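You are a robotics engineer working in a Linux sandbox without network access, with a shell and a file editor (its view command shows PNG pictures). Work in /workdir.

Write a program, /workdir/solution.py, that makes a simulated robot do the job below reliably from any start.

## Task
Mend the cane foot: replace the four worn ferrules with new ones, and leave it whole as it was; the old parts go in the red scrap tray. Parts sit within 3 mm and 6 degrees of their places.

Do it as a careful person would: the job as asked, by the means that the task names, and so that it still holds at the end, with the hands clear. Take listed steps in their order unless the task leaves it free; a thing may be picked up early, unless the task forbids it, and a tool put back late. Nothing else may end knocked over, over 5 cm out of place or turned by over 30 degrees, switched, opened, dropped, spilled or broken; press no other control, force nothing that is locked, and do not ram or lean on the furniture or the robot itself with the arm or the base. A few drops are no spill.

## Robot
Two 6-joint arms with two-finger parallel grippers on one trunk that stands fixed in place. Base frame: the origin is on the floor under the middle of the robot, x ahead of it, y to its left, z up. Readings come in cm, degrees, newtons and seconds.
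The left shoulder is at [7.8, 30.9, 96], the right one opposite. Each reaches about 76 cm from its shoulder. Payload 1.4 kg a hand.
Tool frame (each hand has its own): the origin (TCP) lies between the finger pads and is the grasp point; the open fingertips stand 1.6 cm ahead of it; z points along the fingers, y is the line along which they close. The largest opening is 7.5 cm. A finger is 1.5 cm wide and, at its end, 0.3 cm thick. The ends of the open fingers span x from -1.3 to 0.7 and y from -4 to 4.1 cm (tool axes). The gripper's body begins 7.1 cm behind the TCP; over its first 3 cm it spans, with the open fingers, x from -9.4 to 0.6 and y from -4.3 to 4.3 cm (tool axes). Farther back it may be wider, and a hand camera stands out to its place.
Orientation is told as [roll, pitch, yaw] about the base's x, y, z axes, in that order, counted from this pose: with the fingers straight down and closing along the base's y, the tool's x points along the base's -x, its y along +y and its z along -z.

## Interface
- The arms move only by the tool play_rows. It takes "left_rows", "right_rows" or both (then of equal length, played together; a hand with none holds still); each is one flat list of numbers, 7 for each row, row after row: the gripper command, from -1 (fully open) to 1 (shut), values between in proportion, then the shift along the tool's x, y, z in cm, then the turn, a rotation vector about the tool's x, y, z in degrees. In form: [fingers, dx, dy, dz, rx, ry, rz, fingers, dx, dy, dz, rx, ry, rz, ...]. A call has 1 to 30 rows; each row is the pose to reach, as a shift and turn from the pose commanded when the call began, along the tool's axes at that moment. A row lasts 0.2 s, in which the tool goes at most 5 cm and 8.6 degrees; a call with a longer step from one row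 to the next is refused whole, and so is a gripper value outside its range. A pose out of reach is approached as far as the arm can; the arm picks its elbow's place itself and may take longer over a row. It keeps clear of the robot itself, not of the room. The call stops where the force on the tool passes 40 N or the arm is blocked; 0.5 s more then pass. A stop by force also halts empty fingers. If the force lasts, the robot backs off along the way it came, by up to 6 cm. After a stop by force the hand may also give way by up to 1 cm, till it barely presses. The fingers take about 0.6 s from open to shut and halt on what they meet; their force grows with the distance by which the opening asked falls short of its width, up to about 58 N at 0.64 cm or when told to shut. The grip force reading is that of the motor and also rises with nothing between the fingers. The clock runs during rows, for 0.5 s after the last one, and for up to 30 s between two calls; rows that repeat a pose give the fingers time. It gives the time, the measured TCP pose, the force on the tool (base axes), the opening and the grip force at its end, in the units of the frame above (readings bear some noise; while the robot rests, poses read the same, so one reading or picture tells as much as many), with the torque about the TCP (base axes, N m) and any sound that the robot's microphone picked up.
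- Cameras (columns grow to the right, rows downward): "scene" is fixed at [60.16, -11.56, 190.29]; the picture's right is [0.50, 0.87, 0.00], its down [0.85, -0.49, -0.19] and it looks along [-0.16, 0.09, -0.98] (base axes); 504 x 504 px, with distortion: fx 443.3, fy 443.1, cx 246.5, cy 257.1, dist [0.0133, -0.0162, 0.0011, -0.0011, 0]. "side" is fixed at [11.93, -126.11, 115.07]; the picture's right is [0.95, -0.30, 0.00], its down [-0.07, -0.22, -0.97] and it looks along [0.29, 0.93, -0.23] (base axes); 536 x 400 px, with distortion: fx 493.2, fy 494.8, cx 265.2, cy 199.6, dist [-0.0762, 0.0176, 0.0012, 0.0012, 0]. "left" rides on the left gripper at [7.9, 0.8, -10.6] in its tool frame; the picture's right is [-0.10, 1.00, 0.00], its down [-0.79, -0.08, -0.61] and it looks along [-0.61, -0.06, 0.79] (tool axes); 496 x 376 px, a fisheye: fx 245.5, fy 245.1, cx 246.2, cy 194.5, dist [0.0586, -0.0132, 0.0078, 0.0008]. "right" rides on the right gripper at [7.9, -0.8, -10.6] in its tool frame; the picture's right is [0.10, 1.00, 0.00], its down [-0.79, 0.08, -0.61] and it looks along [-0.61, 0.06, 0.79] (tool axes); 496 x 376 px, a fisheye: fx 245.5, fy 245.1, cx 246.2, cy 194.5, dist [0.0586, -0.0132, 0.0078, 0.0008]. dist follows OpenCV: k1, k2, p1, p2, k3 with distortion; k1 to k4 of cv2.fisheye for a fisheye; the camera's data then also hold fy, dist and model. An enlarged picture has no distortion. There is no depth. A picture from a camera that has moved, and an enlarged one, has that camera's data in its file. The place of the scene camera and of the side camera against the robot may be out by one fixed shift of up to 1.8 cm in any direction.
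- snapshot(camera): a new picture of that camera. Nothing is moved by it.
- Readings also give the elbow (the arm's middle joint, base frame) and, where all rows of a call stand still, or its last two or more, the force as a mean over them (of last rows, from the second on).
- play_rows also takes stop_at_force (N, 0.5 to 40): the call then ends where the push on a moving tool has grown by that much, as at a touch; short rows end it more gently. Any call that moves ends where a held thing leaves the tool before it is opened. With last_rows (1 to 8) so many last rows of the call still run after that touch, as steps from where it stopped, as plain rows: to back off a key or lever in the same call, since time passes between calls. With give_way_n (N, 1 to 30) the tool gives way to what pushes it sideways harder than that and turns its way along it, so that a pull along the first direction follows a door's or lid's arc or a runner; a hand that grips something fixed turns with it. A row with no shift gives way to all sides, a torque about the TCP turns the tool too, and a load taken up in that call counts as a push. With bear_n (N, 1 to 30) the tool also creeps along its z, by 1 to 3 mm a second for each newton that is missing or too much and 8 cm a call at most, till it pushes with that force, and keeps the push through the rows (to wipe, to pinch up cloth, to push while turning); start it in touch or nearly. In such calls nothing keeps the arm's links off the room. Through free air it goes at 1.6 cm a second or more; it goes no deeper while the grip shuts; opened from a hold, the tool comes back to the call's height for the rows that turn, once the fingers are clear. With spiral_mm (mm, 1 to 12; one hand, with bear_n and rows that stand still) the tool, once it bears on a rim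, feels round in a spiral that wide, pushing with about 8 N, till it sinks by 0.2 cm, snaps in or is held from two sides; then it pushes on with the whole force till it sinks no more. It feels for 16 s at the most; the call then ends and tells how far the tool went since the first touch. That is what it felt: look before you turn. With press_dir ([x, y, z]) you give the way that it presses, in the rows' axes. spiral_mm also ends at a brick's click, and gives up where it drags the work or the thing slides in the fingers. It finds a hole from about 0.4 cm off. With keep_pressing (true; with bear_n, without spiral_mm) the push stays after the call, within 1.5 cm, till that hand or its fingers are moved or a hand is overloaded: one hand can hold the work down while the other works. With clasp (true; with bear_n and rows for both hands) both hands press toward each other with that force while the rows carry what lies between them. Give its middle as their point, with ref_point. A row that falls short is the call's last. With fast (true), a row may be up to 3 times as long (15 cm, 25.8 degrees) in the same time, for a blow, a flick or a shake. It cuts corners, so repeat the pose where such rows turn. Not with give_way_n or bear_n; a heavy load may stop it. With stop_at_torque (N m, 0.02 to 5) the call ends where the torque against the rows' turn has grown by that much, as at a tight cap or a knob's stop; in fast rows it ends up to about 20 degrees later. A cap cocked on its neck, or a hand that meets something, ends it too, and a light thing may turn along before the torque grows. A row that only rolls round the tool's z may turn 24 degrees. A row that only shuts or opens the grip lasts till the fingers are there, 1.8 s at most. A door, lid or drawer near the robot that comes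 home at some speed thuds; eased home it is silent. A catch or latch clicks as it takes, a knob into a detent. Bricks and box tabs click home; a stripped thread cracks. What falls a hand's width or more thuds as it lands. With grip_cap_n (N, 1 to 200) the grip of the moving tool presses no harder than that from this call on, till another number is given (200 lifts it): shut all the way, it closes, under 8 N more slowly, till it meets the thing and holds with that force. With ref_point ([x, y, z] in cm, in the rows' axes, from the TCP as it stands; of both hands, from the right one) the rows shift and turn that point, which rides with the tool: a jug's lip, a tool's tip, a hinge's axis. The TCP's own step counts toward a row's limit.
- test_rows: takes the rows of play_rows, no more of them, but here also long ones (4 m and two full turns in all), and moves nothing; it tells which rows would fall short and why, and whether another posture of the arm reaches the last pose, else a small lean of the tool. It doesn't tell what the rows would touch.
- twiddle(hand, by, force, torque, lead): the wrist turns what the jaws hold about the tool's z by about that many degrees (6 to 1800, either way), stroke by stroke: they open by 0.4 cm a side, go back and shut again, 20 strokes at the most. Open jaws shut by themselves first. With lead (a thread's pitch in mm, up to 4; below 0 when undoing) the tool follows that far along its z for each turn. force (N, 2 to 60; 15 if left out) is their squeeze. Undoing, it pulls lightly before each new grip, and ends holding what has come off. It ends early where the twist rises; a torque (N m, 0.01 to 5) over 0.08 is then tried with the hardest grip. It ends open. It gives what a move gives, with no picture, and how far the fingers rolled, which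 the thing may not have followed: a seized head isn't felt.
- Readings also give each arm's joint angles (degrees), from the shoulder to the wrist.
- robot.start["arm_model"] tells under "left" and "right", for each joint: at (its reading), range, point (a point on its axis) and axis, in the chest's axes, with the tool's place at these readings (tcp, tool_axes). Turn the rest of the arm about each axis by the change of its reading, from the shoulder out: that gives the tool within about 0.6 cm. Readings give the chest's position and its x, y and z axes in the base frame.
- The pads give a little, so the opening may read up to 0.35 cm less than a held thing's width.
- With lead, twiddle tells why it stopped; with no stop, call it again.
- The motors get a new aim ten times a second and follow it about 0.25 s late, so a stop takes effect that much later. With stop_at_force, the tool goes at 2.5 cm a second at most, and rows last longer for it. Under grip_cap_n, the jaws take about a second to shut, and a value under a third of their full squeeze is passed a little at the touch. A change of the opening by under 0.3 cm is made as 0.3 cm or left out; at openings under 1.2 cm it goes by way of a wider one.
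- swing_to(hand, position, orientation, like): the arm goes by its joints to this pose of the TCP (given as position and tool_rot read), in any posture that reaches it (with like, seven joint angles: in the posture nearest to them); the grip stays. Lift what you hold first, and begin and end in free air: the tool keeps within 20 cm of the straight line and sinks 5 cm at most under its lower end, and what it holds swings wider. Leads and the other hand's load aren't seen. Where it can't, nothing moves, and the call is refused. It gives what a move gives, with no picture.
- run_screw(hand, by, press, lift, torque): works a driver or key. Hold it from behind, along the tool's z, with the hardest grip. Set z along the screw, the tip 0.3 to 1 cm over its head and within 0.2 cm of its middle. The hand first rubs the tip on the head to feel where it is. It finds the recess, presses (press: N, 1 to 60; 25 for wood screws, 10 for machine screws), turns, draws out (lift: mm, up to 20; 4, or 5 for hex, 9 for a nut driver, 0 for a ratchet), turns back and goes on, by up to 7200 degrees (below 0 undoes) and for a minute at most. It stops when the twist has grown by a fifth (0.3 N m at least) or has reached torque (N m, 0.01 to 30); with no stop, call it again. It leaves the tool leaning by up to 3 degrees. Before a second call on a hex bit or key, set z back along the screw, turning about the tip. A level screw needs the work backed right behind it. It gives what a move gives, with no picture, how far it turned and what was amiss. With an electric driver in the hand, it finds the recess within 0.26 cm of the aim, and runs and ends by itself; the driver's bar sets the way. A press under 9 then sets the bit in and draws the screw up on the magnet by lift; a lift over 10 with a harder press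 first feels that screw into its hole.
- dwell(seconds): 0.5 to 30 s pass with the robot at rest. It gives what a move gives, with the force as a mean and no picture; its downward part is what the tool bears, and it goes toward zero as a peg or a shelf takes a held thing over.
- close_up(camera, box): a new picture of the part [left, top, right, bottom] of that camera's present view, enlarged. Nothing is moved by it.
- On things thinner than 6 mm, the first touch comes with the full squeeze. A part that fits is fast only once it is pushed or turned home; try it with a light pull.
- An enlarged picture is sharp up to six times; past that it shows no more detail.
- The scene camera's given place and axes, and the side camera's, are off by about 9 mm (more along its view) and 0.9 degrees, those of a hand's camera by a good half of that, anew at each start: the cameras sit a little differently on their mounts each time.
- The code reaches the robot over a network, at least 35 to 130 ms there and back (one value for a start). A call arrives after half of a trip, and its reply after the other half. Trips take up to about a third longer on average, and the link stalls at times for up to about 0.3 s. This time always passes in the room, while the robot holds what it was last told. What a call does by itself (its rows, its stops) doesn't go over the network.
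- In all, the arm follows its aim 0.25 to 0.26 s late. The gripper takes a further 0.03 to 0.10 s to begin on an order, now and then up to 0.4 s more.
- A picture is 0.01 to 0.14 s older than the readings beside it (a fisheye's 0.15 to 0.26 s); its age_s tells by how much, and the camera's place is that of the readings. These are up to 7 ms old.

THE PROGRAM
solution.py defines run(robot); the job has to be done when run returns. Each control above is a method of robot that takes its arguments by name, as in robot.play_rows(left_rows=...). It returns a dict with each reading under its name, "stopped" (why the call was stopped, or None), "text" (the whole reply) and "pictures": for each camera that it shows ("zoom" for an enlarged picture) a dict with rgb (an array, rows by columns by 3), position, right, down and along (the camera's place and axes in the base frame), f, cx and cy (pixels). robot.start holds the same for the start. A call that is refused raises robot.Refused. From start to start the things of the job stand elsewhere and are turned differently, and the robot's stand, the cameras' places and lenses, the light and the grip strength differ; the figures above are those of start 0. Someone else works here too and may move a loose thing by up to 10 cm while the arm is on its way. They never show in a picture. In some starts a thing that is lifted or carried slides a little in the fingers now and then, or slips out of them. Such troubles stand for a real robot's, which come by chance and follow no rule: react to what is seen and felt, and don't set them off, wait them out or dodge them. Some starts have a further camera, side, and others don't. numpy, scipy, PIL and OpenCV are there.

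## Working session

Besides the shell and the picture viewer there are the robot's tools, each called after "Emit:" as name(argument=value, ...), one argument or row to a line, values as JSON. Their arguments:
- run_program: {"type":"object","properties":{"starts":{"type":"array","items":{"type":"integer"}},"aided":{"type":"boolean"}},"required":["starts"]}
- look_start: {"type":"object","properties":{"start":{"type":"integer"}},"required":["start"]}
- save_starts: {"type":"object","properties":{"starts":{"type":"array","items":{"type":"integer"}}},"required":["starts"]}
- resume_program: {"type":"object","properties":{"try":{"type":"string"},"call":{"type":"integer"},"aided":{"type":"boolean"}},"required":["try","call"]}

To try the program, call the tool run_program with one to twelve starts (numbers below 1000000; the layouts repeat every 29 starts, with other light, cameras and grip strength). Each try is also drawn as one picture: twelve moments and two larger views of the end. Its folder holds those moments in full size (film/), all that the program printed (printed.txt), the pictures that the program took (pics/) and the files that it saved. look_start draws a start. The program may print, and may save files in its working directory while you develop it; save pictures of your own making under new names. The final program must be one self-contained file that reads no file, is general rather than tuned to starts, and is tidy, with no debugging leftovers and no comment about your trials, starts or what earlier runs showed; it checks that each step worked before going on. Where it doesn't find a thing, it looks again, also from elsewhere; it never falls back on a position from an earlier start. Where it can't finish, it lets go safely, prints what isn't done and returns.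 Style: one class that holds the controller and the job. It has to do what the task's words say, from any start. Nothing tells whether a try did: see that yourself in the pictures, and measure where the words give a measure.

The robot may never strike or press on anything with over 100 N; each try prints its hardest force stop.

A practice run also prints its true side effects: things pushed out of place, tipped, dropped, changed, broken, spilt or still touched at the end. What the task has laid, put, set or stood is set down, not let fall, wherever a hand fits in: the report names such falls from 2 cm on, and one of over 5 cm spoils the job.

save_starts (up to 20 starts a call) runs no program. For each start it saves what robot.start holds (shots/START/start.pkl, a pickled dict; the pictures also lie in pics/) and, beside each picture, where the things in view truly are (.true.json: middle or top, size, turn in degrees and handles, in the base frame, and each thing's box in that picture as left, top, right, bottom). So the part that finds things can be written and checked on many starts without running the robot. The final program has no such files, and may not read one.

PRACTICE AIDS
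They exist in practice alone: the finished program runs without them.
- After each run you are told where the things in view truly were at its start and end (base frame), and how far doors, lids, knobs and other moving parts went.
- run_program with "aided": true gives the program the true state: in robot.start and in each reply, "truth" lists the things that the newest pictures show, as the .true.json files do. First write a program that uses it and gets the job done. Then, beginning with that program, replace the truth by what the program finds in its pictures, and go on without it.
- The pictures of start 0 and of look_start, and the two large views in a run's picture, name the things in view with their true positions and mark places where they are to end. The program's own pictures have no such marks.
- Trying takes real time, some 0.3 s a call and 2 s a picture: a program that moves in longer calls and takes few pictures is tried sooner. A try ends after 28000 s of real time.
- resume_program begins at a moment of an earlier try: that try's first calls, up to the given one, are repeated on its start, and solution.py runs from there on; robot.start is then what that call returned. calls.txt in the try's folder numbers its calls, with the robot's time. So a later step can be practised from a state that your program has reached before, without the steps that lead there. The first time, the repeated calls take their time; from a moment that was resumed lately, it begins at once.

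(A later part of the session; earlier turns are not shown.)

Emit:
run_program(
  starts=[73,102,131,62,91,86,70,61,63,64,65,66],
  aided=false,
)

```text
start 73: the program ran to its end; ended at 559 s after 290 calls; force stops 0; side effects: none; picture: runs/035_start73/film.png
truly, at the start (base frame, cm): new ferrule middle [29.6, 39.7, 75.4], turned 131.0 degrees; new ferrule middle [13.0, 64.7, 75.4], turned 92.0 degrees; new ferrule middle [36.7, 22.4, 75.4], turned -140.0 degrees; new ferrule middle [26.6, 25.9, 75.4], turned -136.0 degrees; worn ferrule middle [40.3, 12.7, 84.4], turned -45.0 degrees; worn ferrule middle [48.8, 21.2, 84.4], turned -45.0 degrees; worn ferrule middle [52.3, 0.7, 84.4], turned -45.0 degrees; worn ferrule middle [60.8, 9.2, 84.4], turned -45.0 degrees; red scrap tray top [68.9, -1.1, 74.4], turned -45.0 degrees; peg board middle [12.7, 50.9, 75.3], turned -45.0 degrees; cane leaflet middle [61.2, 51.7, 87.3], turned -25.0 degrees; scrap tray middle [68.9, -1.1, 75.7], turned -45.0 degrees
truly, at the end (base frame, cm): new ferrule middle [52.3, 0.7, 84.4], turned -162.0 degrees; new ferrule middle [60.8, 9.2, 84.4], turned -142.0 degrees; new ferrule middle [40.3, 12.7, 84.4], turned 107.0 degrees; new ferrule middle [48.8, 21.2, 84.4], turned 161.0 degrees; worn ferrule middle [68.8, -2.1, 75.8], turned -72.0 degrees; worn ferrule middle [64.7, -0.1, 75.8], turned -76.0 degrees; worn ferrule middle [67.8, -5.7, 76.4], turned -114.0 degrees; worn ferrule middle [63.1, -2.8, 76.4], turned -17.0 degrees; red scrap tray top [68.9, -1.1, 74.4], turned -45.0 degrees; peg board middle [12.7, 50.9, 75.3], turned -45.0 degrees
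END calls 290 t 559 cpu 111 wall 1105

start 102: the program ran to its end; ended at 761 s after 413 calls; force stops 0; side effects: none; picture: runs/035_start102/film.png
truly, at the start (base frame, cm): new ferrule middle [29.6, 39.7, 75.4], turned 131.0 degrees; new ferrule middle [13.0, 64.7, 75.4], turned 92.0 degrees; new ferrule middle [36.7, 22.4, 75.4], turned -140.0 degrees; new ferrule middle [26.6, 25.9, 75.4], turned -136.0 degrees; worn ferrule middle [40.3, 12.7, 84.4], turned -45.0 degrees; worn ferrule middle [48.8, 21.2, 84.4], turned -45.0 degrees; worn ferrule middle [52.3, 0.7, 84.4], turned -45.0 degrees; worn ferrule middle [60.8, 9.2, 84.4], turned -45.0 degrees; red scrap tray top [68.9, -1.1, 74.4], turned -45.0 degrees; peg board middle [12.7, 50.9, 75.3], turned -45.0 degrees; scrap tray middle [68.9, -1.1, 75.7], turned -45.0 degrees
truly, at the end (base frame, cm): new ferrule middle [48.8, 21.2, 84.4], turned 178.0 degrees; new ferrule middle [52.3, 0.7, 84.4], turned -161.0 degrees; new ferrule middle [40.3, 12.7, 84.4], turned -180.0 degrees; new ferrule middle [60.8, 9.2, 84.4], turned 160.0 degrees; worn ferrule middle [70.0, -4.7, 75.8], turned -60.0 degrees; worn ferrule middle [68.0, -8.3, 76.4], turned -58.0 degrees; worn ferrule middle [65.4, -0.1, 76.4], turned 8.0 degrees; worn ferrule middle [62.7, -4.1, 76.4], turned -31.0 degrees; red scrap tray top [68.9, -1.1, 74.4], turned -45.0 degrees; peg board middle [12.7, 50.9, 75.3], turned -45.0 degrees; cane leaflet middle [61.2, 51.7, 87.3], turned -25.0 degrees
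Trouble: a ferrule has shifted in the fingers; Trouble: the left arm was unable to reach a pose; END calls 413 t 761 cpu 201 wall 1523

start 131: the program ran to its end; ended at 1107 s after 675 calls; force stops 0; side effects: none; picture: runs/035_start131/film.png
truly, at the start (base frame, cm): new ferrule middle [29.6, 39.7, 75.4], turned 131.0 degrees; new ferrule middle [13.0, 64.7, 75.4], turned 92.0 degrees; new ferrule middle [36.7, 22.4, 75.4], turned -140.0 degrees; new ferrule middle [26.6, 25.9, 75.4], turned -136.0 degrees; worn ferrule middle [40.3, 12.7, 84.4], turned -45.0 degrees; worn ferrule middle [48.8, 21.2, 84.4], turned -45.0 degrees; worn ferrule middle [52.3, 0.7, 84.4], turned -45.0 degrees; worn ferrule middle [60.8, 9.2, 84.4], turned -45.0 degrees; red scrap tray top [68.9, -1.1, 74.4], turned -45.0 degrees; peg board middle [12.7, 50.9, 75.3], turned -45.0 degrees; cane leaflet middle [61.2, 51.7, 87.3], turned -25.0 degrees; scrap tray middle [68.9, -1.1, 75.7], turned -45.0 degrees
truly, at the end (base frame, cm): new ferrule middle [48.8, 21.2, 84.4], turned -162.0 degrees; new ferrule middle [52.3, 0.7, 84.4], turned -143.0 degrees; new ferrule middle [68.9, -3.8, 75.8], turned -107.0 degrees; new ferrule middle [40.3, 12.7, 84.4], turned 176.0 degrees; worn ferrule middle [67.9, -7.9, 76.4], turned -37.0 degrees; worn ferrule middle [64.2, -0.3, 75.8], turned -60.0 degrees; worn ferrule middle [33.9, 20.9, 75.4], turned 144.0 degrees; worn ferrule middle [63.1, -3.9, 76.4], turned -28.0 degrees; red scrap tray top [68.9, -1.2, 74.4], turned -45.0 degrees; peg board middle [12.7, 50.9, 75.3], turned -45.0 degrees
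o way to pick up a ferrule; Trouble: no way to pick up a ferrule; Trouble: no way to pick up a ferrule; Trouble: no way to pick up a ferrule; Trouble: no way to pick up a ferrule; Trouble: no way to pick up a ferrule; Trouble: no way to pick up a ferrule; Traceback (most recent call last):;     if _t() > 1100: raise TimeoutError("development cap"); TimeoutError: development cap; END calls 675 t 1100 cpu 347 wall 2138

start 62: the program ran to its end; ended at 1062 s after 770 calls; force stops 0; side effects: none; picture: runs/035_start62/film.png
truly, at the start (base frame, cm): new ferrule middle [8.9, 57.0, 76.0], turned 89.0 degrees; new ferrule middle [23.6, 62.5, 75.4], turned -174.0 degrees; new ferrule middle [22.0, 45.8, 75.4], turned -53.0 degrees; new ferrule middle [28.9, 29.8, 75.4], turned -102.0 degrees; worn ferrule middle [40.3, 19.8, 84.4], turned -45.0 degrees; worn ferrule middle [48.8, 28.3, 84.4], turned -45.0 degrees; worn ferrule middle [52.3, 7.8, 84.4], turned -45.0 degrees; worn ferrule middle [60.8, 16.3, 84.4], turned -45.0 degrees; red scrap tray top [56.1, 31.7, 74.4], turned -115.0 degrees; peg board middle [15.0, 52.3, 75.3], turned -41.0 degrees; scrap tray middle [56.1, 31.7, 75.7], turned -115.0 degrees
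truly, at the end (base frame, cm): new ferrule middle [48.8, 28.3, 84.4], turned 112.0 degrees; new ferrule middle [40.3, 19.8, 84.4], turned -144.0 degrees; new ferrule middle [15.1, 41.3, 75.4], turned 106.0 degrees; new ferrule middle [52.3, 7.8, 84.4], turned 162.0 degrees; worn ferrule middle [61.9, 27.6, 76.4], turned -66.0 degrees; worn ferrule middle [52.5, 35.6, 76.4], turned -46.0 degrees; worn ferrule middle [53.1, 30.3, 76.4], turned -44.0 degrees; worn ferrule middle [58.5, 31.8, 76.4], turned -39.0 degrees; red scrap tray top [56.1, 31.7, 74.4], turned -115.0 degrees; peg board middle [15.0, 52.3, 75.3], turned -41.0 degrees
rule; Trouble: no way to pick up a ferrule; Trouble: no way to pick up a ferrule; Trouble: no way to pick up a ferrule; Trouble: no way to pick up a ferrule; Trouble: no way to pick up a ferrule; Trouble: no way to pick up a ferrule; Trouble: no way to pick up a ferrule; Trouble: no way to pick up a ferrule; Not done: 1 new ferrules are not fitted, 0 worn ones are not in the tr; END calls 770 t 1062 cpu 433 wall 2258

start 91: the program ran to its end; ended at 657 s after 365 calls; force stops 0; side effects: none; picture: runs/035_start91/film.png
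truly, at the start (base frame, cm): new ferrule middle [8.9, 57.0, 76.0], turned 89.0 degrees; new ferrule middle [23.6, 62.5, 75.4], turned -174.0 degrees; new ferrule middle [22.0, 45.8, 75.4], turned -53.0 degrees; new ferrule middle [28.9, 29.8, 75.4], turned -102.0 degrees; worn ferrule middle [40.3, 19.8, 84.4], turned -45.0 degrees; worn ferrule middle [48.8, 28.3, 84.4], turned -45.0 degrees; worn ferrule middle [52.3, 7.8, 84.4], turned -45.0 degrees; worn ferrule middle [60.8, 16.3, 84.4], turned -45.0 degrees; red scrap tray top [56.1, 31.7, 74.4], turned -115.0 degrees; peg board middle [15.0, 52.3, 75.3], turned -41.0 degrees; scrap tray middle [56.1, 31.7, 75.7], turned -115.0 degrees
truly, at the end (base frame, cm): new ferrule middle [60.8, 16.3, 84.4], turned 60.0 degrees; new ferrule middle [52.3, 7.8, 84.4], turned 179.0 degrees; new ferrule middle [48.8, 28.3, 84.4], turned 164.0 degrees; new ferrule middle [40.3, 19.8, 84.4], turned -163.0 degrees; worn ferrule middle [62.0, 26.9, 76.4], turned -67.0 degrees; worn ferrule middle [55.4, 33.7, 75.8], turned -150.0 degrees; worn ferrule middle [55.5, 27.3, 76.4], turned -9.0 degrees; worn ferrule middle [58.7, 32.0, 76.4], turned -39.0 degrees; red scrap tray top [56.2, 31.8, 74.4], turned -115.0 degrees; peg board middle [15.0, 52.3, 75.3], turned -41.0 degrees; scrap tray middle [56.2, 31.8, 75.7], turned -115.0 degrees
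Trouble: a ferrule is not where it was seen; Trouble: a ferrule is not where it was seen; Trouble: a ferrule is not where it was seen; Trouble: the left hand shut on 0.0 cm, which is no ferrule; END calls 365 t 657 cpu 169 wall 1323

start 86: the program ran to its end; ended at 465 s after 229 calls; force stops 0; side effects: none; picture: runs/035_start86/film.png
truly, at the start (base frame, cm): new ferrule middle [48.4, -22.3, 75.4], turned -72.0 degrees; new ferrule middle [50.4, -7.6, 75.4], turned -175.0 degrees; new ferrule middle [36.8, -17.5, 75.4], turned -85.0 degrees; new ferrule middle [58.4, 18.4, 75.4], turned 49.0 degrees; worn ferrule middle [37.5, -39.5, 84.4], turned -90.0 degrees; worn ferrule middle [49.5, -39.5, 84.4], turned -90.0 degrees; worn ferrule middle [37.5, -56.5, 84.4], turned -90.0 degrees; worn ferrule middle [49.5, -56.5, 84.4], turned -90.0 degrees; red scrap tray top [48.0, -69.5, 74.4], turned -90.0 degrees; peg board middle [47.7, 5.5, 75.3], turned -106.0 degrees
truly, at the end (base frame, cm): new ferrule middle [37.5, -39.5, 84.4], turned 175.0 degrees; new ferrule middle [49.5, -39.5, 84.4], turned 172.0 degrees; new ferrule middle [37.5, -56.5, 84.4], turned 134.0 degrees; new ferrule middle [49.5, -56.5, 84.4], turned -41.0 degrees; worn ferrule middle [52.0, -64.9, 76.4], turned -74.0 degrees; worn ferrule middle [44.0, -69.6, 76.4], turned -101.0 degrees; worn ferrule middle [50.0, -70.8, 76.4], turned -87.0 degrees; worn ferrule middle [46.2, -66.3, 76.4], turned -93.0 degrees; red scrap tray top [49.2, -69.5, 74.4], turned -93.0 degrees
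Trouble: the right arm was stopped in row 5 (right hand): the held thi; END calls 229 t 464 cpu 73 wall 928

start 70: the program ran to its end; ended at 510 s after 254 calls; force stops 0; side effects: none; picture: runs/035_start70/film.png
truly, at the start (base frame, cm): new ferrule middle [47.0, 4.4, 75.4], turned -73.0 degrees; new ferrule middle [63.8, 3.3, 75.4], turned -136.0 degrees; new ferrule middle [46.1, 23.8, 76.0], turned -128.0 degrees; new ferrule middle [44.5, 44.5, 75.4], turned 148.0 degrees; worn ferrule middle [42.5, -14.5, 84.4], turned -90.0 degrees; worn ferrule middle [54.5, -14.5, 84.4], turned -90.0 degrees; worn ferrule middle [42.5, -31.5, 84.4], turned -90.0 degrees; worn ferrule middle [54.5, -31.5, 84.4], turned -90.0 degrees; red scrap tray top [57.9, -40.0, 74.4], turned -114.0 degrees; peg board middle [53.5, 29.1, 75.3], turned -59.0 degrees; scrap tray middle [57.9, -40.0, 75.7], turned -114.0 degrees
truly, at the end (base frame, cm): new ferrule middle [42.5, -31.5, 84.4], turned 169.0 degrees; new ferrule middle [42.5, -14.5, 84.4], turned -133.0 degrees; new ferrule middle [54.5, -31.5, 84.4], turned -25.0 degrees; new ferrule middle [54.5, -14.5, 84.4], turned 128.0 degrees; worn ferrule middle [53.5, -36.1, 76.7], turned -46.0 degrees; worn ferrule middle [62.0, -41.3, 76.4], turned -91.0 degrees; worn ferrule middle [51.8, -39.6, 76.4], turned -101.0 degrees; worn ferrule middle [56.4, -41.7, 76.4], turned -90.0 degrees; red scrap tray top [57.9, -40.0, 74.4], turned -114.0 degrees; peg board middle [53.5, 29.1, 75.3], turned -59.0 degrees
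END calls 254 t 507 cpu 72 wall 961

start 61: the program ran to its end; ended at 624 s after 297 calls; force stops 0; side effects: none; picture: runs/035_start61/film.png
truly, at the start (base frame, cm): new ferrule middle [56.1, 9.9, 75.4], turned 79.0 degrees; new ferrule middle [41.2, 3.0, 75.4], turned -164.0 degrees; new ferrule middle [59.6, 38.6, 75.4], turned 94.0 degrees; new ferrule middle [67.1, 26.1, 75.4], turned 29.0 degrees; worn ferrule middle [42.5, -14.5, 84.4], turned -90.0 degrees; worn ferrule middle [54.5, -14.5, 84.4], turned -90.0 degrees; worn ferrule middle [42.5, -31.5, 84.4], turned -90.0 degrees; worn ferrule middle [54.5, -31.5, 84.4], turned -90.0 degrees; red scrap tray top [53.0, -44.5, 74.4], turned -90.0 degrees; peg board middle [49.6, 27.6, 75.3], turned -89.0 degrees
truly, at the end (base frame, cm): new ferrule middle [42.5, -14.5, 84.4], turned -109.0 degrees; new ferrule middle [42.5, -31.5, 84.4], turned 136.0 degrees; new ferrule middle [54.5, -14.5, 84.4], turned 170.0 degrees; new ferrule middle [54.5, -31.5, 84.4], turned 27.0 degrees; worn ferrule middle [47.6, -47.2, 76.4], turned -96.0 degrees; worn ferrule middle [59.2, -41.6, 76.4], turned -96.0 degrees; worn ferrule middle [47.1, -40.8, 76.4], turned -89.0 degrees; worn ferrule middle [54.1, -44.3, 76.4], turned -85.0 degrees; red scrap tray top [53.2, -44.5, 74.4], turned -90.0 degrees; scrap tray middle [53.2, -44.5, 75.7], turned -90.0 degrees; peg board middle [49.6, 27.6, 75.3], turned -89.0 degrees
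Trouble: a new ferrule doesn't hold on its leg; END calls 297 t 623 cpu 81 wall 1192

start 63: the program ran to its end; ended at 520 s after 243 calls; force stops 0; side effects: none; picture: runs/035_start63/film.png
truly, at the start (base frame, cm): new ferrule middle [61.1, 38.4, 75.4], turned -115.0 degrees; new ferrule middle [42.4, 20.1, 75.4], turned 160.0 degrees; new ferrule middle [49.3, 30.5, 75.4], turned -10.0 degrees; new ferrule middle [49.2, 17.6, 75.4], turned -150.0 degrees; worn ferrule middle [42.5, -4.5, 84.4], turned -90.0 degrees; worn ferrule middle [54.5, -4.5, 84.4], turned -90.0 degrees; worn ferrule middle [42.5, -21.5, 84.4], turned -90.0 degrees; worn ferrule middle [54.5, -21.5, 84.4], turned -90.0 degrees; red scrap tray top [53.0, -34.5, 74.4], turned -90.0 degrees; peg board middle [50.0, 42.0, 75.3], turned -90.0 degrees
truly, at the end (base frame, cm): new ferrule middle [54.5, -4.5, 84.4], turned -122.0 degrees; new ferrule middle [42.5, -4.5, 84.4], turned -117.0 degrees; new ferrule middle [54.5, -21.5, 84.4], turned -177.0 degrees; new ferrule middle [42.5, -21.5, 84.4], turned -171.0 degrees; worn ferrule middle [47.9, -36.1, 76.4], turned -86.0 degrees; worn ferrule middle [58.9, -35.2, 76.4], turned -101.0 degrees; worn ferrule middle [45.9, -30.9, 76.4], turned -90.0 degrees; worn ferrule middle [53.7, -34.1, 76.4], turned -93.0 degrees; red scrap tray top [53.1, -34.5, 74.4], turned -90.0 degrees; peg board middle [50.0, 42.0, 75.3], turned -90.0 degrees; scrap tray middle [53.1, -34.5, 75.7], turned -90.0 degrees
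END calls 243 t 519 cpu 56 wall 958

start 64: the program ran to its end; ended at 625 s after 293 calls; force stops 0; side effects: none; picture: runs/035_start64/film.png
truly, at the start (base frame, cm): new ferrule middle [49.3, 43.7, 75.4], turned -47.0 degrees; new ferrule middle [49.0, 36.2, 75.4], turned -82.0 degrees; new ferrule middle [51.8, 0.0, 75.4], turned -128.0 degrees; new ferrule middle [49.7, 23.7, 75.4], turned -102.0 degrees; worn ferrule middle [42.5, -14.5, 84.4], turned -90.0 degrees; worn ferrule middle [54.5, -14.5, 84.4], turned -90.0 degrees; worn ferrule middle [42.5, -31.5, 84.4], turned -90.0 degrees; worn ferrule middle [54.5, -31.5, 84.4], turned -90.0 degrees; red scrap tray top [61.7, -37.8, 74.4], turned 1.0 degrees; peg board middle [58.9, 31.6, 75.3], turned -97.0 degrees
truly, at the end (base frame, cm): new ferrule middle [54.5, -14.5, 84.4], turned -136.0 degrees; new ferrule middle [54.5, -31.5, 84.4], turned 64.0 degrees; new ferrule middle [42.5, -31.5, 84.4], turned 169.0 degrees; new ferrule middle [42.5, -14.5, 84.4], turned -166.0 degrees; worn ferrule middle [65.0, -43.3, 75.8], turned 151.0 degrees; worn ferrule middle [66.2, -35.1, 76.4], turned -94.0 degrees; worn ferrule middle [61.6, -39.1, 76.4], turned -82.0 degrees; worn ferrule middle [58.1, -41.9, 76.4], turned -87.0 degrees; red scrap tray top [62.0, -37.8, 74.4], turned 1.0 degrees
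Trouble: a ferrule has slipped out of the right hand; Trouble: no ferrule is to be seen on a leg; END calls 293 t 623 cpu 83 wall 1171

start 65: the program ran to its end; ended at 568 s after 282 calls; force stops 0; side effects: none; picture: runs/035_start65/film.png
truly, at the start (base frame, cm): new ferrule middle [41.9, 22.7, 75.4], turned 72.0 degrees; new ferrule middle [40.2, 34.6, 75.4], turned 163.0 degrees; new ferrule middle [60.0, 16.1, 75.4], turned -49.0 degrees; new ferrule middle [53.0, 1.6, 75.4], turned -106.0 degrees; worn ferrule middle [42.5, -14.5, 84.4], turned -90.0 degrees; worn ferrule middle [54.5, -14.5, 84.4], turned -90.0 degrees; worn ferrule middle [42.5, -31.5, 84.4], turned -90.0 degrees; worn ferrule middle [54.5, -31.5, 84.4], turned -90.0 degrees; red scrap tray top [53.0, -44.5, 74.4], turned -90.0 degrees; peg board middle [50.0, 32.0, 75.3], turned -90.0 degrees
truly, at the end (base frame, cm): new ferrule middle [54.5, -31.5, 84.4], turned 173.0 degrees; new ferrule middle [54.5, -14.5, 84.4], turned -124.0 degrees; new ferrule middle [42.5, -14.5, 84.4], turned 7.0 degrees; new ferrule middle [42.5, -31.5, 84.4], turned 146.0 degrees; worn ferrule middle [47.8, -47.0, 76.4], turned -95.0 degrees; worn ferrule middle [58.9, -40.9, 76.4], turned -98.0 degrees; worn ferrule middle [46.7, -40.8, 76.4], turned -88.0 degrees; worn ferrule middle [55.3, -44.9, 76.4], turned -91.0 degrees; red scrap tray top [53.3, -44.5, 74.4], turned -90.0 degrees; peg board middle [50.0, 32.0, 75.3], turned -90.0 degrees; scrap tray middle [53.3, -44.5, 75.7], turned -90.0 degrees
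Trouble: a new ferrule doesn't hold on its leg; END calls 282 t 565 cpu 77 wall 1068

start 66: the program ran to its end; ended at 505 s after 236 calls; force stops 0; side effects: none; picture: runs/035_start66/film.png
truly, at the start (base frame, cm): new ferrule middle [49.3, 19.0, 75.4], turned 87.0 degrees; new ferrule middle [60.9, 11.4, 75.4], turned 102.0 degrees; new ferrule middle [59.8, 38.5, 75.4], turned 158.0 degrees; new ferrule middle [44.2, 2.9, 75.4], turned 116.0 degrees; worn ferrule middle [42.5, -14.5, 84.4], turned -90.0 degrees; worn ferrule middle [54.5, -14.5, 84.4], turned -90.0 degrees; worn ferrule middle [42.5, -31.5, 84.4], turned -90.0 degrees; worn ferrule middle [54.5, -31.5, 84.4], turned -90.0 degrees; red scrap tray top [53.0, -44.5, 74.4], turned -90.0 degrees; peg board middle [50.0, 32.0, 75.3], turned -90.0 degrees; scrap tray middle [53.0, -44.5, 75.7], turned -90.0 degrees
truly, at the end (base frame, cm): new ferrule middle [54.5, -31.5, 84.4], turned 156.0 degrees; new ferrule middle [42.5, -14.5, 84.4], turned -142.0 degrees; new ferrule middle [54.5, -14.5, 84.4], turned -138.0 degrees; new ferrule middle [42.5, -31.5, 84.4], turned 169.0 degrees; worn ferrule middle [46.8, -41.3, 76.4], turned -90.0 degrees; worn ferrule middle [57.2, -42.8, 76.4], turned -86.0 degrees; worn ferrule middle [47.2, -45.5, 76.4], turned -103.0 degrees; worn ferrule middle [52.1, -42.8, 76.4], turned -95.0 degrees; red scrap tray top [53.0, -44.5, 74.4], turned -90.0 degrees; peg board middle [50.0, 32.0, 75.3], turned -90.0 degrees; scrap tray middle [53.0, -44.5, 75.7], turned -90.0 degrees
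END calls 236 t 504 cpu 56 wall 913
```

```bash
cd /workdir && cat dev/tr.sh dev/dbg.py && dev/tr.sh 035_start62 | cut -c1-200 | head -220
```

```text
#!/bin/bash
# short story of runs
for r in "$@"; do f=runs/$r/trace.txt; [ -f $f ] || f=runs/$r/printed.txt
echo "== $r"; grep -E "^(pull_off|scrap|fetch|lay_down|put_on|press_home|survey|Trouble|Done|Not done|END)|STOP|HEARD.*(thud|crack)" $f | sed -E 's/^(pull_off|scrap|fetch|lay_down|put_on|press_home|survey) #([0-9]+) t([0-9]+).*/\1#\2/; s/; the commanded pose.*one//; s/^ +//; s/stopped in row [0-9]+ //' | tr '\n' ' ' | sed 's/pull_off/pull/g; s/press_home/press/g; s/lay_down/lay/g'; echo; done
# ---- development logging (not part of the final program)
import time as _time, pickle as _pickle, traceback as _tb
np.set_printoptions(suppress=True, linewidth=200, precision=2)
_LOG = []
_fit = fit_outline
_JOB = []
def _t():
    return _JOB[0].reading.get("t", 0) if _JOB else 0
def fit_outline(view, outline, pos, rots, spread, lean, shade, **k):
    r = _fit(view, outline, pos, rots, spread, lean, shade, **k)
    kind = "ferrule" if outline is FERRULE_OUTLINE else "rod" if outline is ROD_OUTLINE else "fingers"
    if kind == "ferrule" and len(rots) > 1: return r
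    _LOG.append(("fit", getattr(view, "number", -1), kind, dict(pos=pos, rots=np.array(rots), spread=spread, lean=lean, shade=shade, frame=k.get("frame")), vars(r).copy()))
    print(f"      fit#{getattr(view, 'number', -1)} {kind} {r.score:.2f} at {r.pos} d {r.pos - pos} axis {r.axis}")
    return r
_fl = fit_loose
def fit_loose(view, pos, spread, shade):
    r = _fl(view, pos, spread, shade)
    _LOG.append(("fit", view.number, "ferrule", dict(pos=pos, spread=spread, shade=shade), vars(r).copy()))
    print(f"      loose#{view.number} {r.score:.2f} at {r.pos} d {r.pos - pos} axis {r.axis}"); return r
_ft, _wn, _tm = find_tray, looks_worn, tray_has_moved
def find_tray(view, table, area):
    r = _ft(view, table, area); _LOG.append(("tray", getattr(view, "number", -1), table, vars(r).copy()))
    print(f"      tray#{getattr(view, 'number', -1)}", r); return r
def tray_has_moved(view, tray):
    r = _tm(view, tray); print("      tray moved", r); return r
class Logged(CaneMender):
    def __init__(self, robot):
        self.calls = 0
        super().__init__(robot)
        _JOB[:] = [self]
    def look(self, camera, point=None, radius=None):
        v = super().look(camera, point, radius)
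        self.calls += 1
        v.number = self.calls
        d = {k: x for k, x in vars(v).items() if k not in ("slopes", "rgb", "hidden")}
        d["hidden"] = cv2.imencode(".png", v.hidden.astype(np.uint8))[1]
        _LOG.append(("view", self.calls, d, {a.name: a.joints for a in self.arms}, self.reading.get("truth")))
        return v
    def send(self, arm, aims, *more, **how):
        if _t() > 1100: raise TimeoutError("development cap")
        stopped = super().send(arm, aims, *more, **how); ok = not stopped
        self.calls += -(-len(aims) // 30)
        r = self.reading
        _LOG.append(("play", self.calls, arm.name, aims, arm.joints, {k: x for k, x in r.items() if k not in ("pictures", "text")}))
        heard = [l for l in self.told.split("\n") if "sound" in l or "heard" in l or "click" in l or "thud" in l]
        if not ok or heard: print("      STOP" if not ok else "      HEARD", self.calls, stopped, heard)
        return stopped
    def stay(self, arm):
        super().stay(arm); self.calls += 1
    def follow(self, arm, stretches, pace=1.0, touch=False, **o):
        ok = super().follow(arm, stretches, pace, touch, **o)
        p, R = forward(arm, np.array(stretches[-1][-1])); q, S = self.pose(arm)
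        print(f"    {self.calls} t{_t():.0f} {arm.name[0]} at {q} t {np.degrees(np.arcsin(-S[2, 0])):.0f} az {np.degrees(np.arctan2(-S[0, 1], S[1, 1])):.0f} miss {q - p} F {self.reading[arm.name + '_force']} w {self.width(arm)}" + (" touch" if touch else ""))
        return ok
def _wrap(name):
    def method(self, *a, **k):
        t0 = _time.process_time()
        print(f"{name} #{self.calls} t{_t():.0f}", *[x.pos for x in a if hasattr(x, "pos")])
        r = getattr(CaneMender, name)(self, *a, **k)
        if name == "survey": print("   loose", [(f.pos.round(1).tolist(), "worn" if f.worn else "new") for f in self.loose], "tray", self.tray and self.tray.pos, "board", self.board.pos)
        if name == "register": print("   shift", self.scene_shift, "cane", self.cane.pos, "tray", self.tray)
        if name == "plan_pick": print("   ->", r[0].name, "hold", r[1].pos, r[1].axis, f"cpu {_time.process_time() - t0:.1f}")
        return r
    setattr(Logged, name, method)
for _n in "find_cane register survey seize pull_off scrap fetch plan_pick lay_down put_on press_home recover".split(): _wrap(_n)
def run(robot):
    import io, contextlib, re
    t0 = _time.time()
    buf = io.StringIO()
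    with contextlib.redirect_stdout(buf):
        try:
            Logged(robot).run()
        except Exception:
            print(_tb.format_exc())
        print(f"END calls {_JOB[0].calls} t {_t():.0f} cpu {_time.process_time():.0f} wall {_time.time() - t0:.0f}")
    text = buf.getvalue()
    if type(robot).__name__ == "Mock":
        print(text, end="")
    else:
        _pickle.dump(_LOG, open("log.pkl", "wb"))
        open("trace.txt", "w").write(text)
        print("; ".join(l[:70] for l in text.split("\n") if re.match("Trouble|Not done|END|Traceback|.*Error", l))[-420:])
== 035_start62
pull#14 scrap#16 pull#27 scrap#29 pull#39 scrap#41 pull#51 scrap#53 survey#58 fetch#72 Trouble: the left hand shut on 4.6 cm, which is no ferrule survey#82 fetch#97 STOP 101 unable to reach a pose [] 
```

```bash
cd /workdir && dev/tr.sh 035_start62 035_start131 035_start91 035_start102 035_start86 035_start64 035_start61 035_start65| fold -w 220
```

```text
== 035_start62
pull#14 scrap#16 pull#27 scrap#29 pull#39 scrap#41 pull#51 scrap#53 survey#58 fetch#72 Trouble: the left hand shut on 4.6 cm, which is no ferrule survey#82 fetch#97 STOP 101 unable to reach a pose [] Trouble: the left ar
m was unable to reach a pose survey#103 fetch#118 put_on#125 press#136 Trouble: no ferrule is to be seen on a leg survey#139 press#152 fetch#162 put_on#168 press#181 fetch#191 Trouble: the left hand shut on 4.6 cm, which
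 is no ferrule survey#200 fetch#249 STOP 256 (left hand): the held thing left the tool [] Trouble: the left arm was (left hand): the held thing left the tool survey#260 fetch#312 lay#319 fetch#323 put_on#330 press#342 su
rvey#351 fetch#359 Trouble: no way to pick up a ferrule survey#360 fetch#366 Trouble: no way to pick up a ferrule survey#367 fetch#419 Trouble: no way to pick up a ferrule survey#420 fetch#467 Trouble: no way to pick up 
a ferrule survey#468 fetch#514 Trouble: no way to pick up a ferrule survey#515 fetch#565 Trouble: no way to pick up a ferrule survey#566 fetch#615 Trouble: no way to pick up a ferrule survey#616 fetch#667 Trouble: no way
 to pick up a ferrule survey#668 fetch#717 Trouble: no way to pick up a ferrule survey#718 fetch#768 Trouble: no way to pick up a ferrule Not done: 1 new ferrules are not fitted, 0 worn ones are not in the tray. END call
s 770 t 1062 cpu 433 wall 2258 
== 035_start131
pull#15 STOP 17 (left hand): the arm was blocked [] STOP 19 (left hand): the arm was blocked ['heard: pop'] scrap#20 pull#31 scrap#33 lay#33 pull#43 scrap#45 survey#50 pull#63 scrap#65 lay#65 survey#69 fetch#76 scrap#85 
survey#90 fetch#98 scrap#108 survey#113 fetch#121 scrap#127 lay#127 survey#131 fetch#138 scrap#147 lay#147 survey#151 fetch#158 scrap#166 lay#166 survey#170 fetch#178 Trouble: no way to pick up a ferrule survey#178 fetch
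#184 put_on#190 press#202 fetch#211 lay#217 fetch#222 put_on#229 press#241 fetch#251 put_on#258 Trouble: a ferrule has shifted in the fingers lay#286 survey#291 fetch#295 put_on#301 press#331 STOP 340 (left hand): the ar
m was blocked [] STOP 342 (left hand): the arm was blocked ['heard: snap'] fetch#344 Trouble: no way to pick up a ferrule survey#346 fetch#353 Trouble: no way to pick up a ferrule survey#353 fetch#361 Trouble: no way to 
pick up a ferrule survey#361 fetch#415 Trouble: no way to pick up a ferrule survey#416 fetch#476 Trouble: no way to pick up a ferrule survey#477 fetch#532 Trouble: no way to pick up a ferrule survey#533 fetch#585 Trouble
: no way to pick up a ferrule survey#586 fetch#640 Trouble: no way to pick up a ferrule survey#641 END calls 675 t 1100 cpu 347 wall 2138 
== 035_start91
pull#13 scrap#15 pull#26 STOP 28 (left hand): the arm was blocked [] STOP 30 (left hand): the arm was blocked [] scrap#33 pull#43 scrap#45 pull#55 scrap#57 survey#62 fetch#83 scrap#93 survey#100 fetch#120 Trouble: a ferr
ule is not where it was seen survey#125 fetch#145 Trouble: a ferrule is not where it was seen survey#150 fetch#170 Trouble: a ferrule is not where it was seen survey#175 fetch#195 Trouble: the left hand shut on 0.0 cm, w
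hich is no ferrule survey#205 fetch#225 put_on#231 press#243 fetch#253 lay#259 fetch#263 put_on#269 press#291 fetch#301 put_on#307 press#318 fetch#327 put_on#333 press#349 STOP 358 (left hand): the arm was blocked ['hear
d: snap'] survey#360 Done: four new ferrules are fitted, and the worn ones are in the scrap tray. END calls 365 t 657 cpu 169 wall 1323 
== 035_start102
pull#13 STOP 15 (left hand): the arm was blocked [] STOP 17 (left hand): the arm was blocked [] scrap#20 pull#31 scrap#33 survey#38 pull#66 scrap#68 lay#68 pull#77 scrap#79 lay#79 survey#83 fetch#107 scrap#117 survey#122
 fetch#147 scrap#156 survey#161 fetch#186 put_on#192 Trouble: a ferrule has shifted in the fingers lay#213 survey#218 fetch#243 put_on#249 press#262 fetch#272 STOP 276 unable to reach a pose [] Trouble: the left arm was 
unable to reach a pose survey#278 fetch#302 lay#308 fetch#313 put_on#319 press#329 fetch#339 put_on#346 press#360 STOP 368 (left hand): the arm was blocked ['heard: snap'] fetch#370 lay#376 fetch#380 put_on#386 press#396
 STOP 407 (left hand): the arm was blocked ['heard: snap'] survey#409 Done: four new ferrules are fitted, and the worn ones are in the scrap tray. END calls 413 t 761 cpu 201 wall 1523 
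== 035_start86
pull#15 scrap#17 pull#27 scrap#29 survey#34 pull#48 scrap#50 pull#60 scrap#62 survey#67 fetch#74 lay#80 fetch#84 STOP 91 (right hand): the held thing left the tool [] Trouble: the right arm was (right hand): the held thi
ng left the tool survey#95 fetch#101 put_on#107 press#117 fetch#126 put_on#132 press#146 fetch#155 put_on#161 press#170 fetch#180 lay#190 fetch#194 put_on#201 press#215 STOP 224 (right hand): the arm was blocked ['heard:
 snap'] survey#226 Done: four new ferrules are fitted, and the worn ones are in the scrap tray. END calls 229 t 464 cpu 73 wall 928 
== 035_start64
pull#16 STOP 19 (right hand): the arm was blocked ['heard: pop'] scrap#20 pull#30 scrap#32 pull#44 STOP 46 (right hand): the arm was blocked [] STOP 48 (right hand): the arm was blocked ['heard: pop'] scrap#49 pull#59 ST
OP 62 (right hand): the held thing left the tool ['heard: pop, thud, thud'] Trouble: a ferrule has slipped out of the right hand survey#65 Trouble: no ferrule is to be seen on a leg survey#76 fetch#84 scrap#90 survey#96 
fetch#104 lay#112 fetch#116 put_on#124 press#135 fetch#144 lay#152 fetch#156 put_on#164 press#187 fetch#197 lay#206 fetch#210 put_on#218 press#232 fetch#241 lay#249 fetch#253 put_on#261 press#275 STOP 286 (right hand): t
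he arm was blocked ['heard: snap'] survey#288 Done: four new ferrules are fitted, and the worn ones are in the scrap tray. END calls 293 t 623 cpu 83 wall 1171 
== 035_start61
pull#15 scrap#17 pull#27 scrap#29 pull#40 STOP 42 (right hand): the arm was blocked [] STOP 44 (right hand): the arm was blocked ['heard: pop'] scrap#45 pull#55 scrap#58 survey#63 fetch#70 lay#77 fetch#81 put_on#88 press
#99 fetch#109 lay#118 fetch#122 put_on#130 press#140 STOP 152 (right hand): the arm was blocked [] pull#154 Trouble: a new ferrule doesn't hold on its leg lay#158 survey#162 fetch#168 put_on#174 press#185 fetch#194 lay#2
02 fetch#206 lay#217 fetch#221 put_on#229 press#241 fetch#251 lay#259 fetch#263 put_on#271 press#285 survey#294 Done: four new ferrules are fitted, and the worn ones are in the scrap tray. END calls 297 t 623 cpu 81 wall
 1192 
== 035_start65
pull#15 scrap#17 pull#27 scrap#30 pull#40 scrap#42 pull#52 scrap#55 survey#60 fetch#71 put_on#78 press#90 fetch#99 lay#106 fetch#110 put_on#120 press#130 STOP 142 (right hand): the arm was blocked [] pull#144 Trouble: a 
new ferrule doesn't hold on its leg lay#148 survey#152 fetch#162 put_on#168 press#179 fetch#188 lay#196 fetch#200 put_on#209 press#223 fetch#232 lay#239 fetch#244 put_on#254 press#266 survey#275 Done: four new ferrules a
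re fitted, and the worn ones are in the scrap tray. END calls 282 t 565 cpu 77 wall 1068 
```

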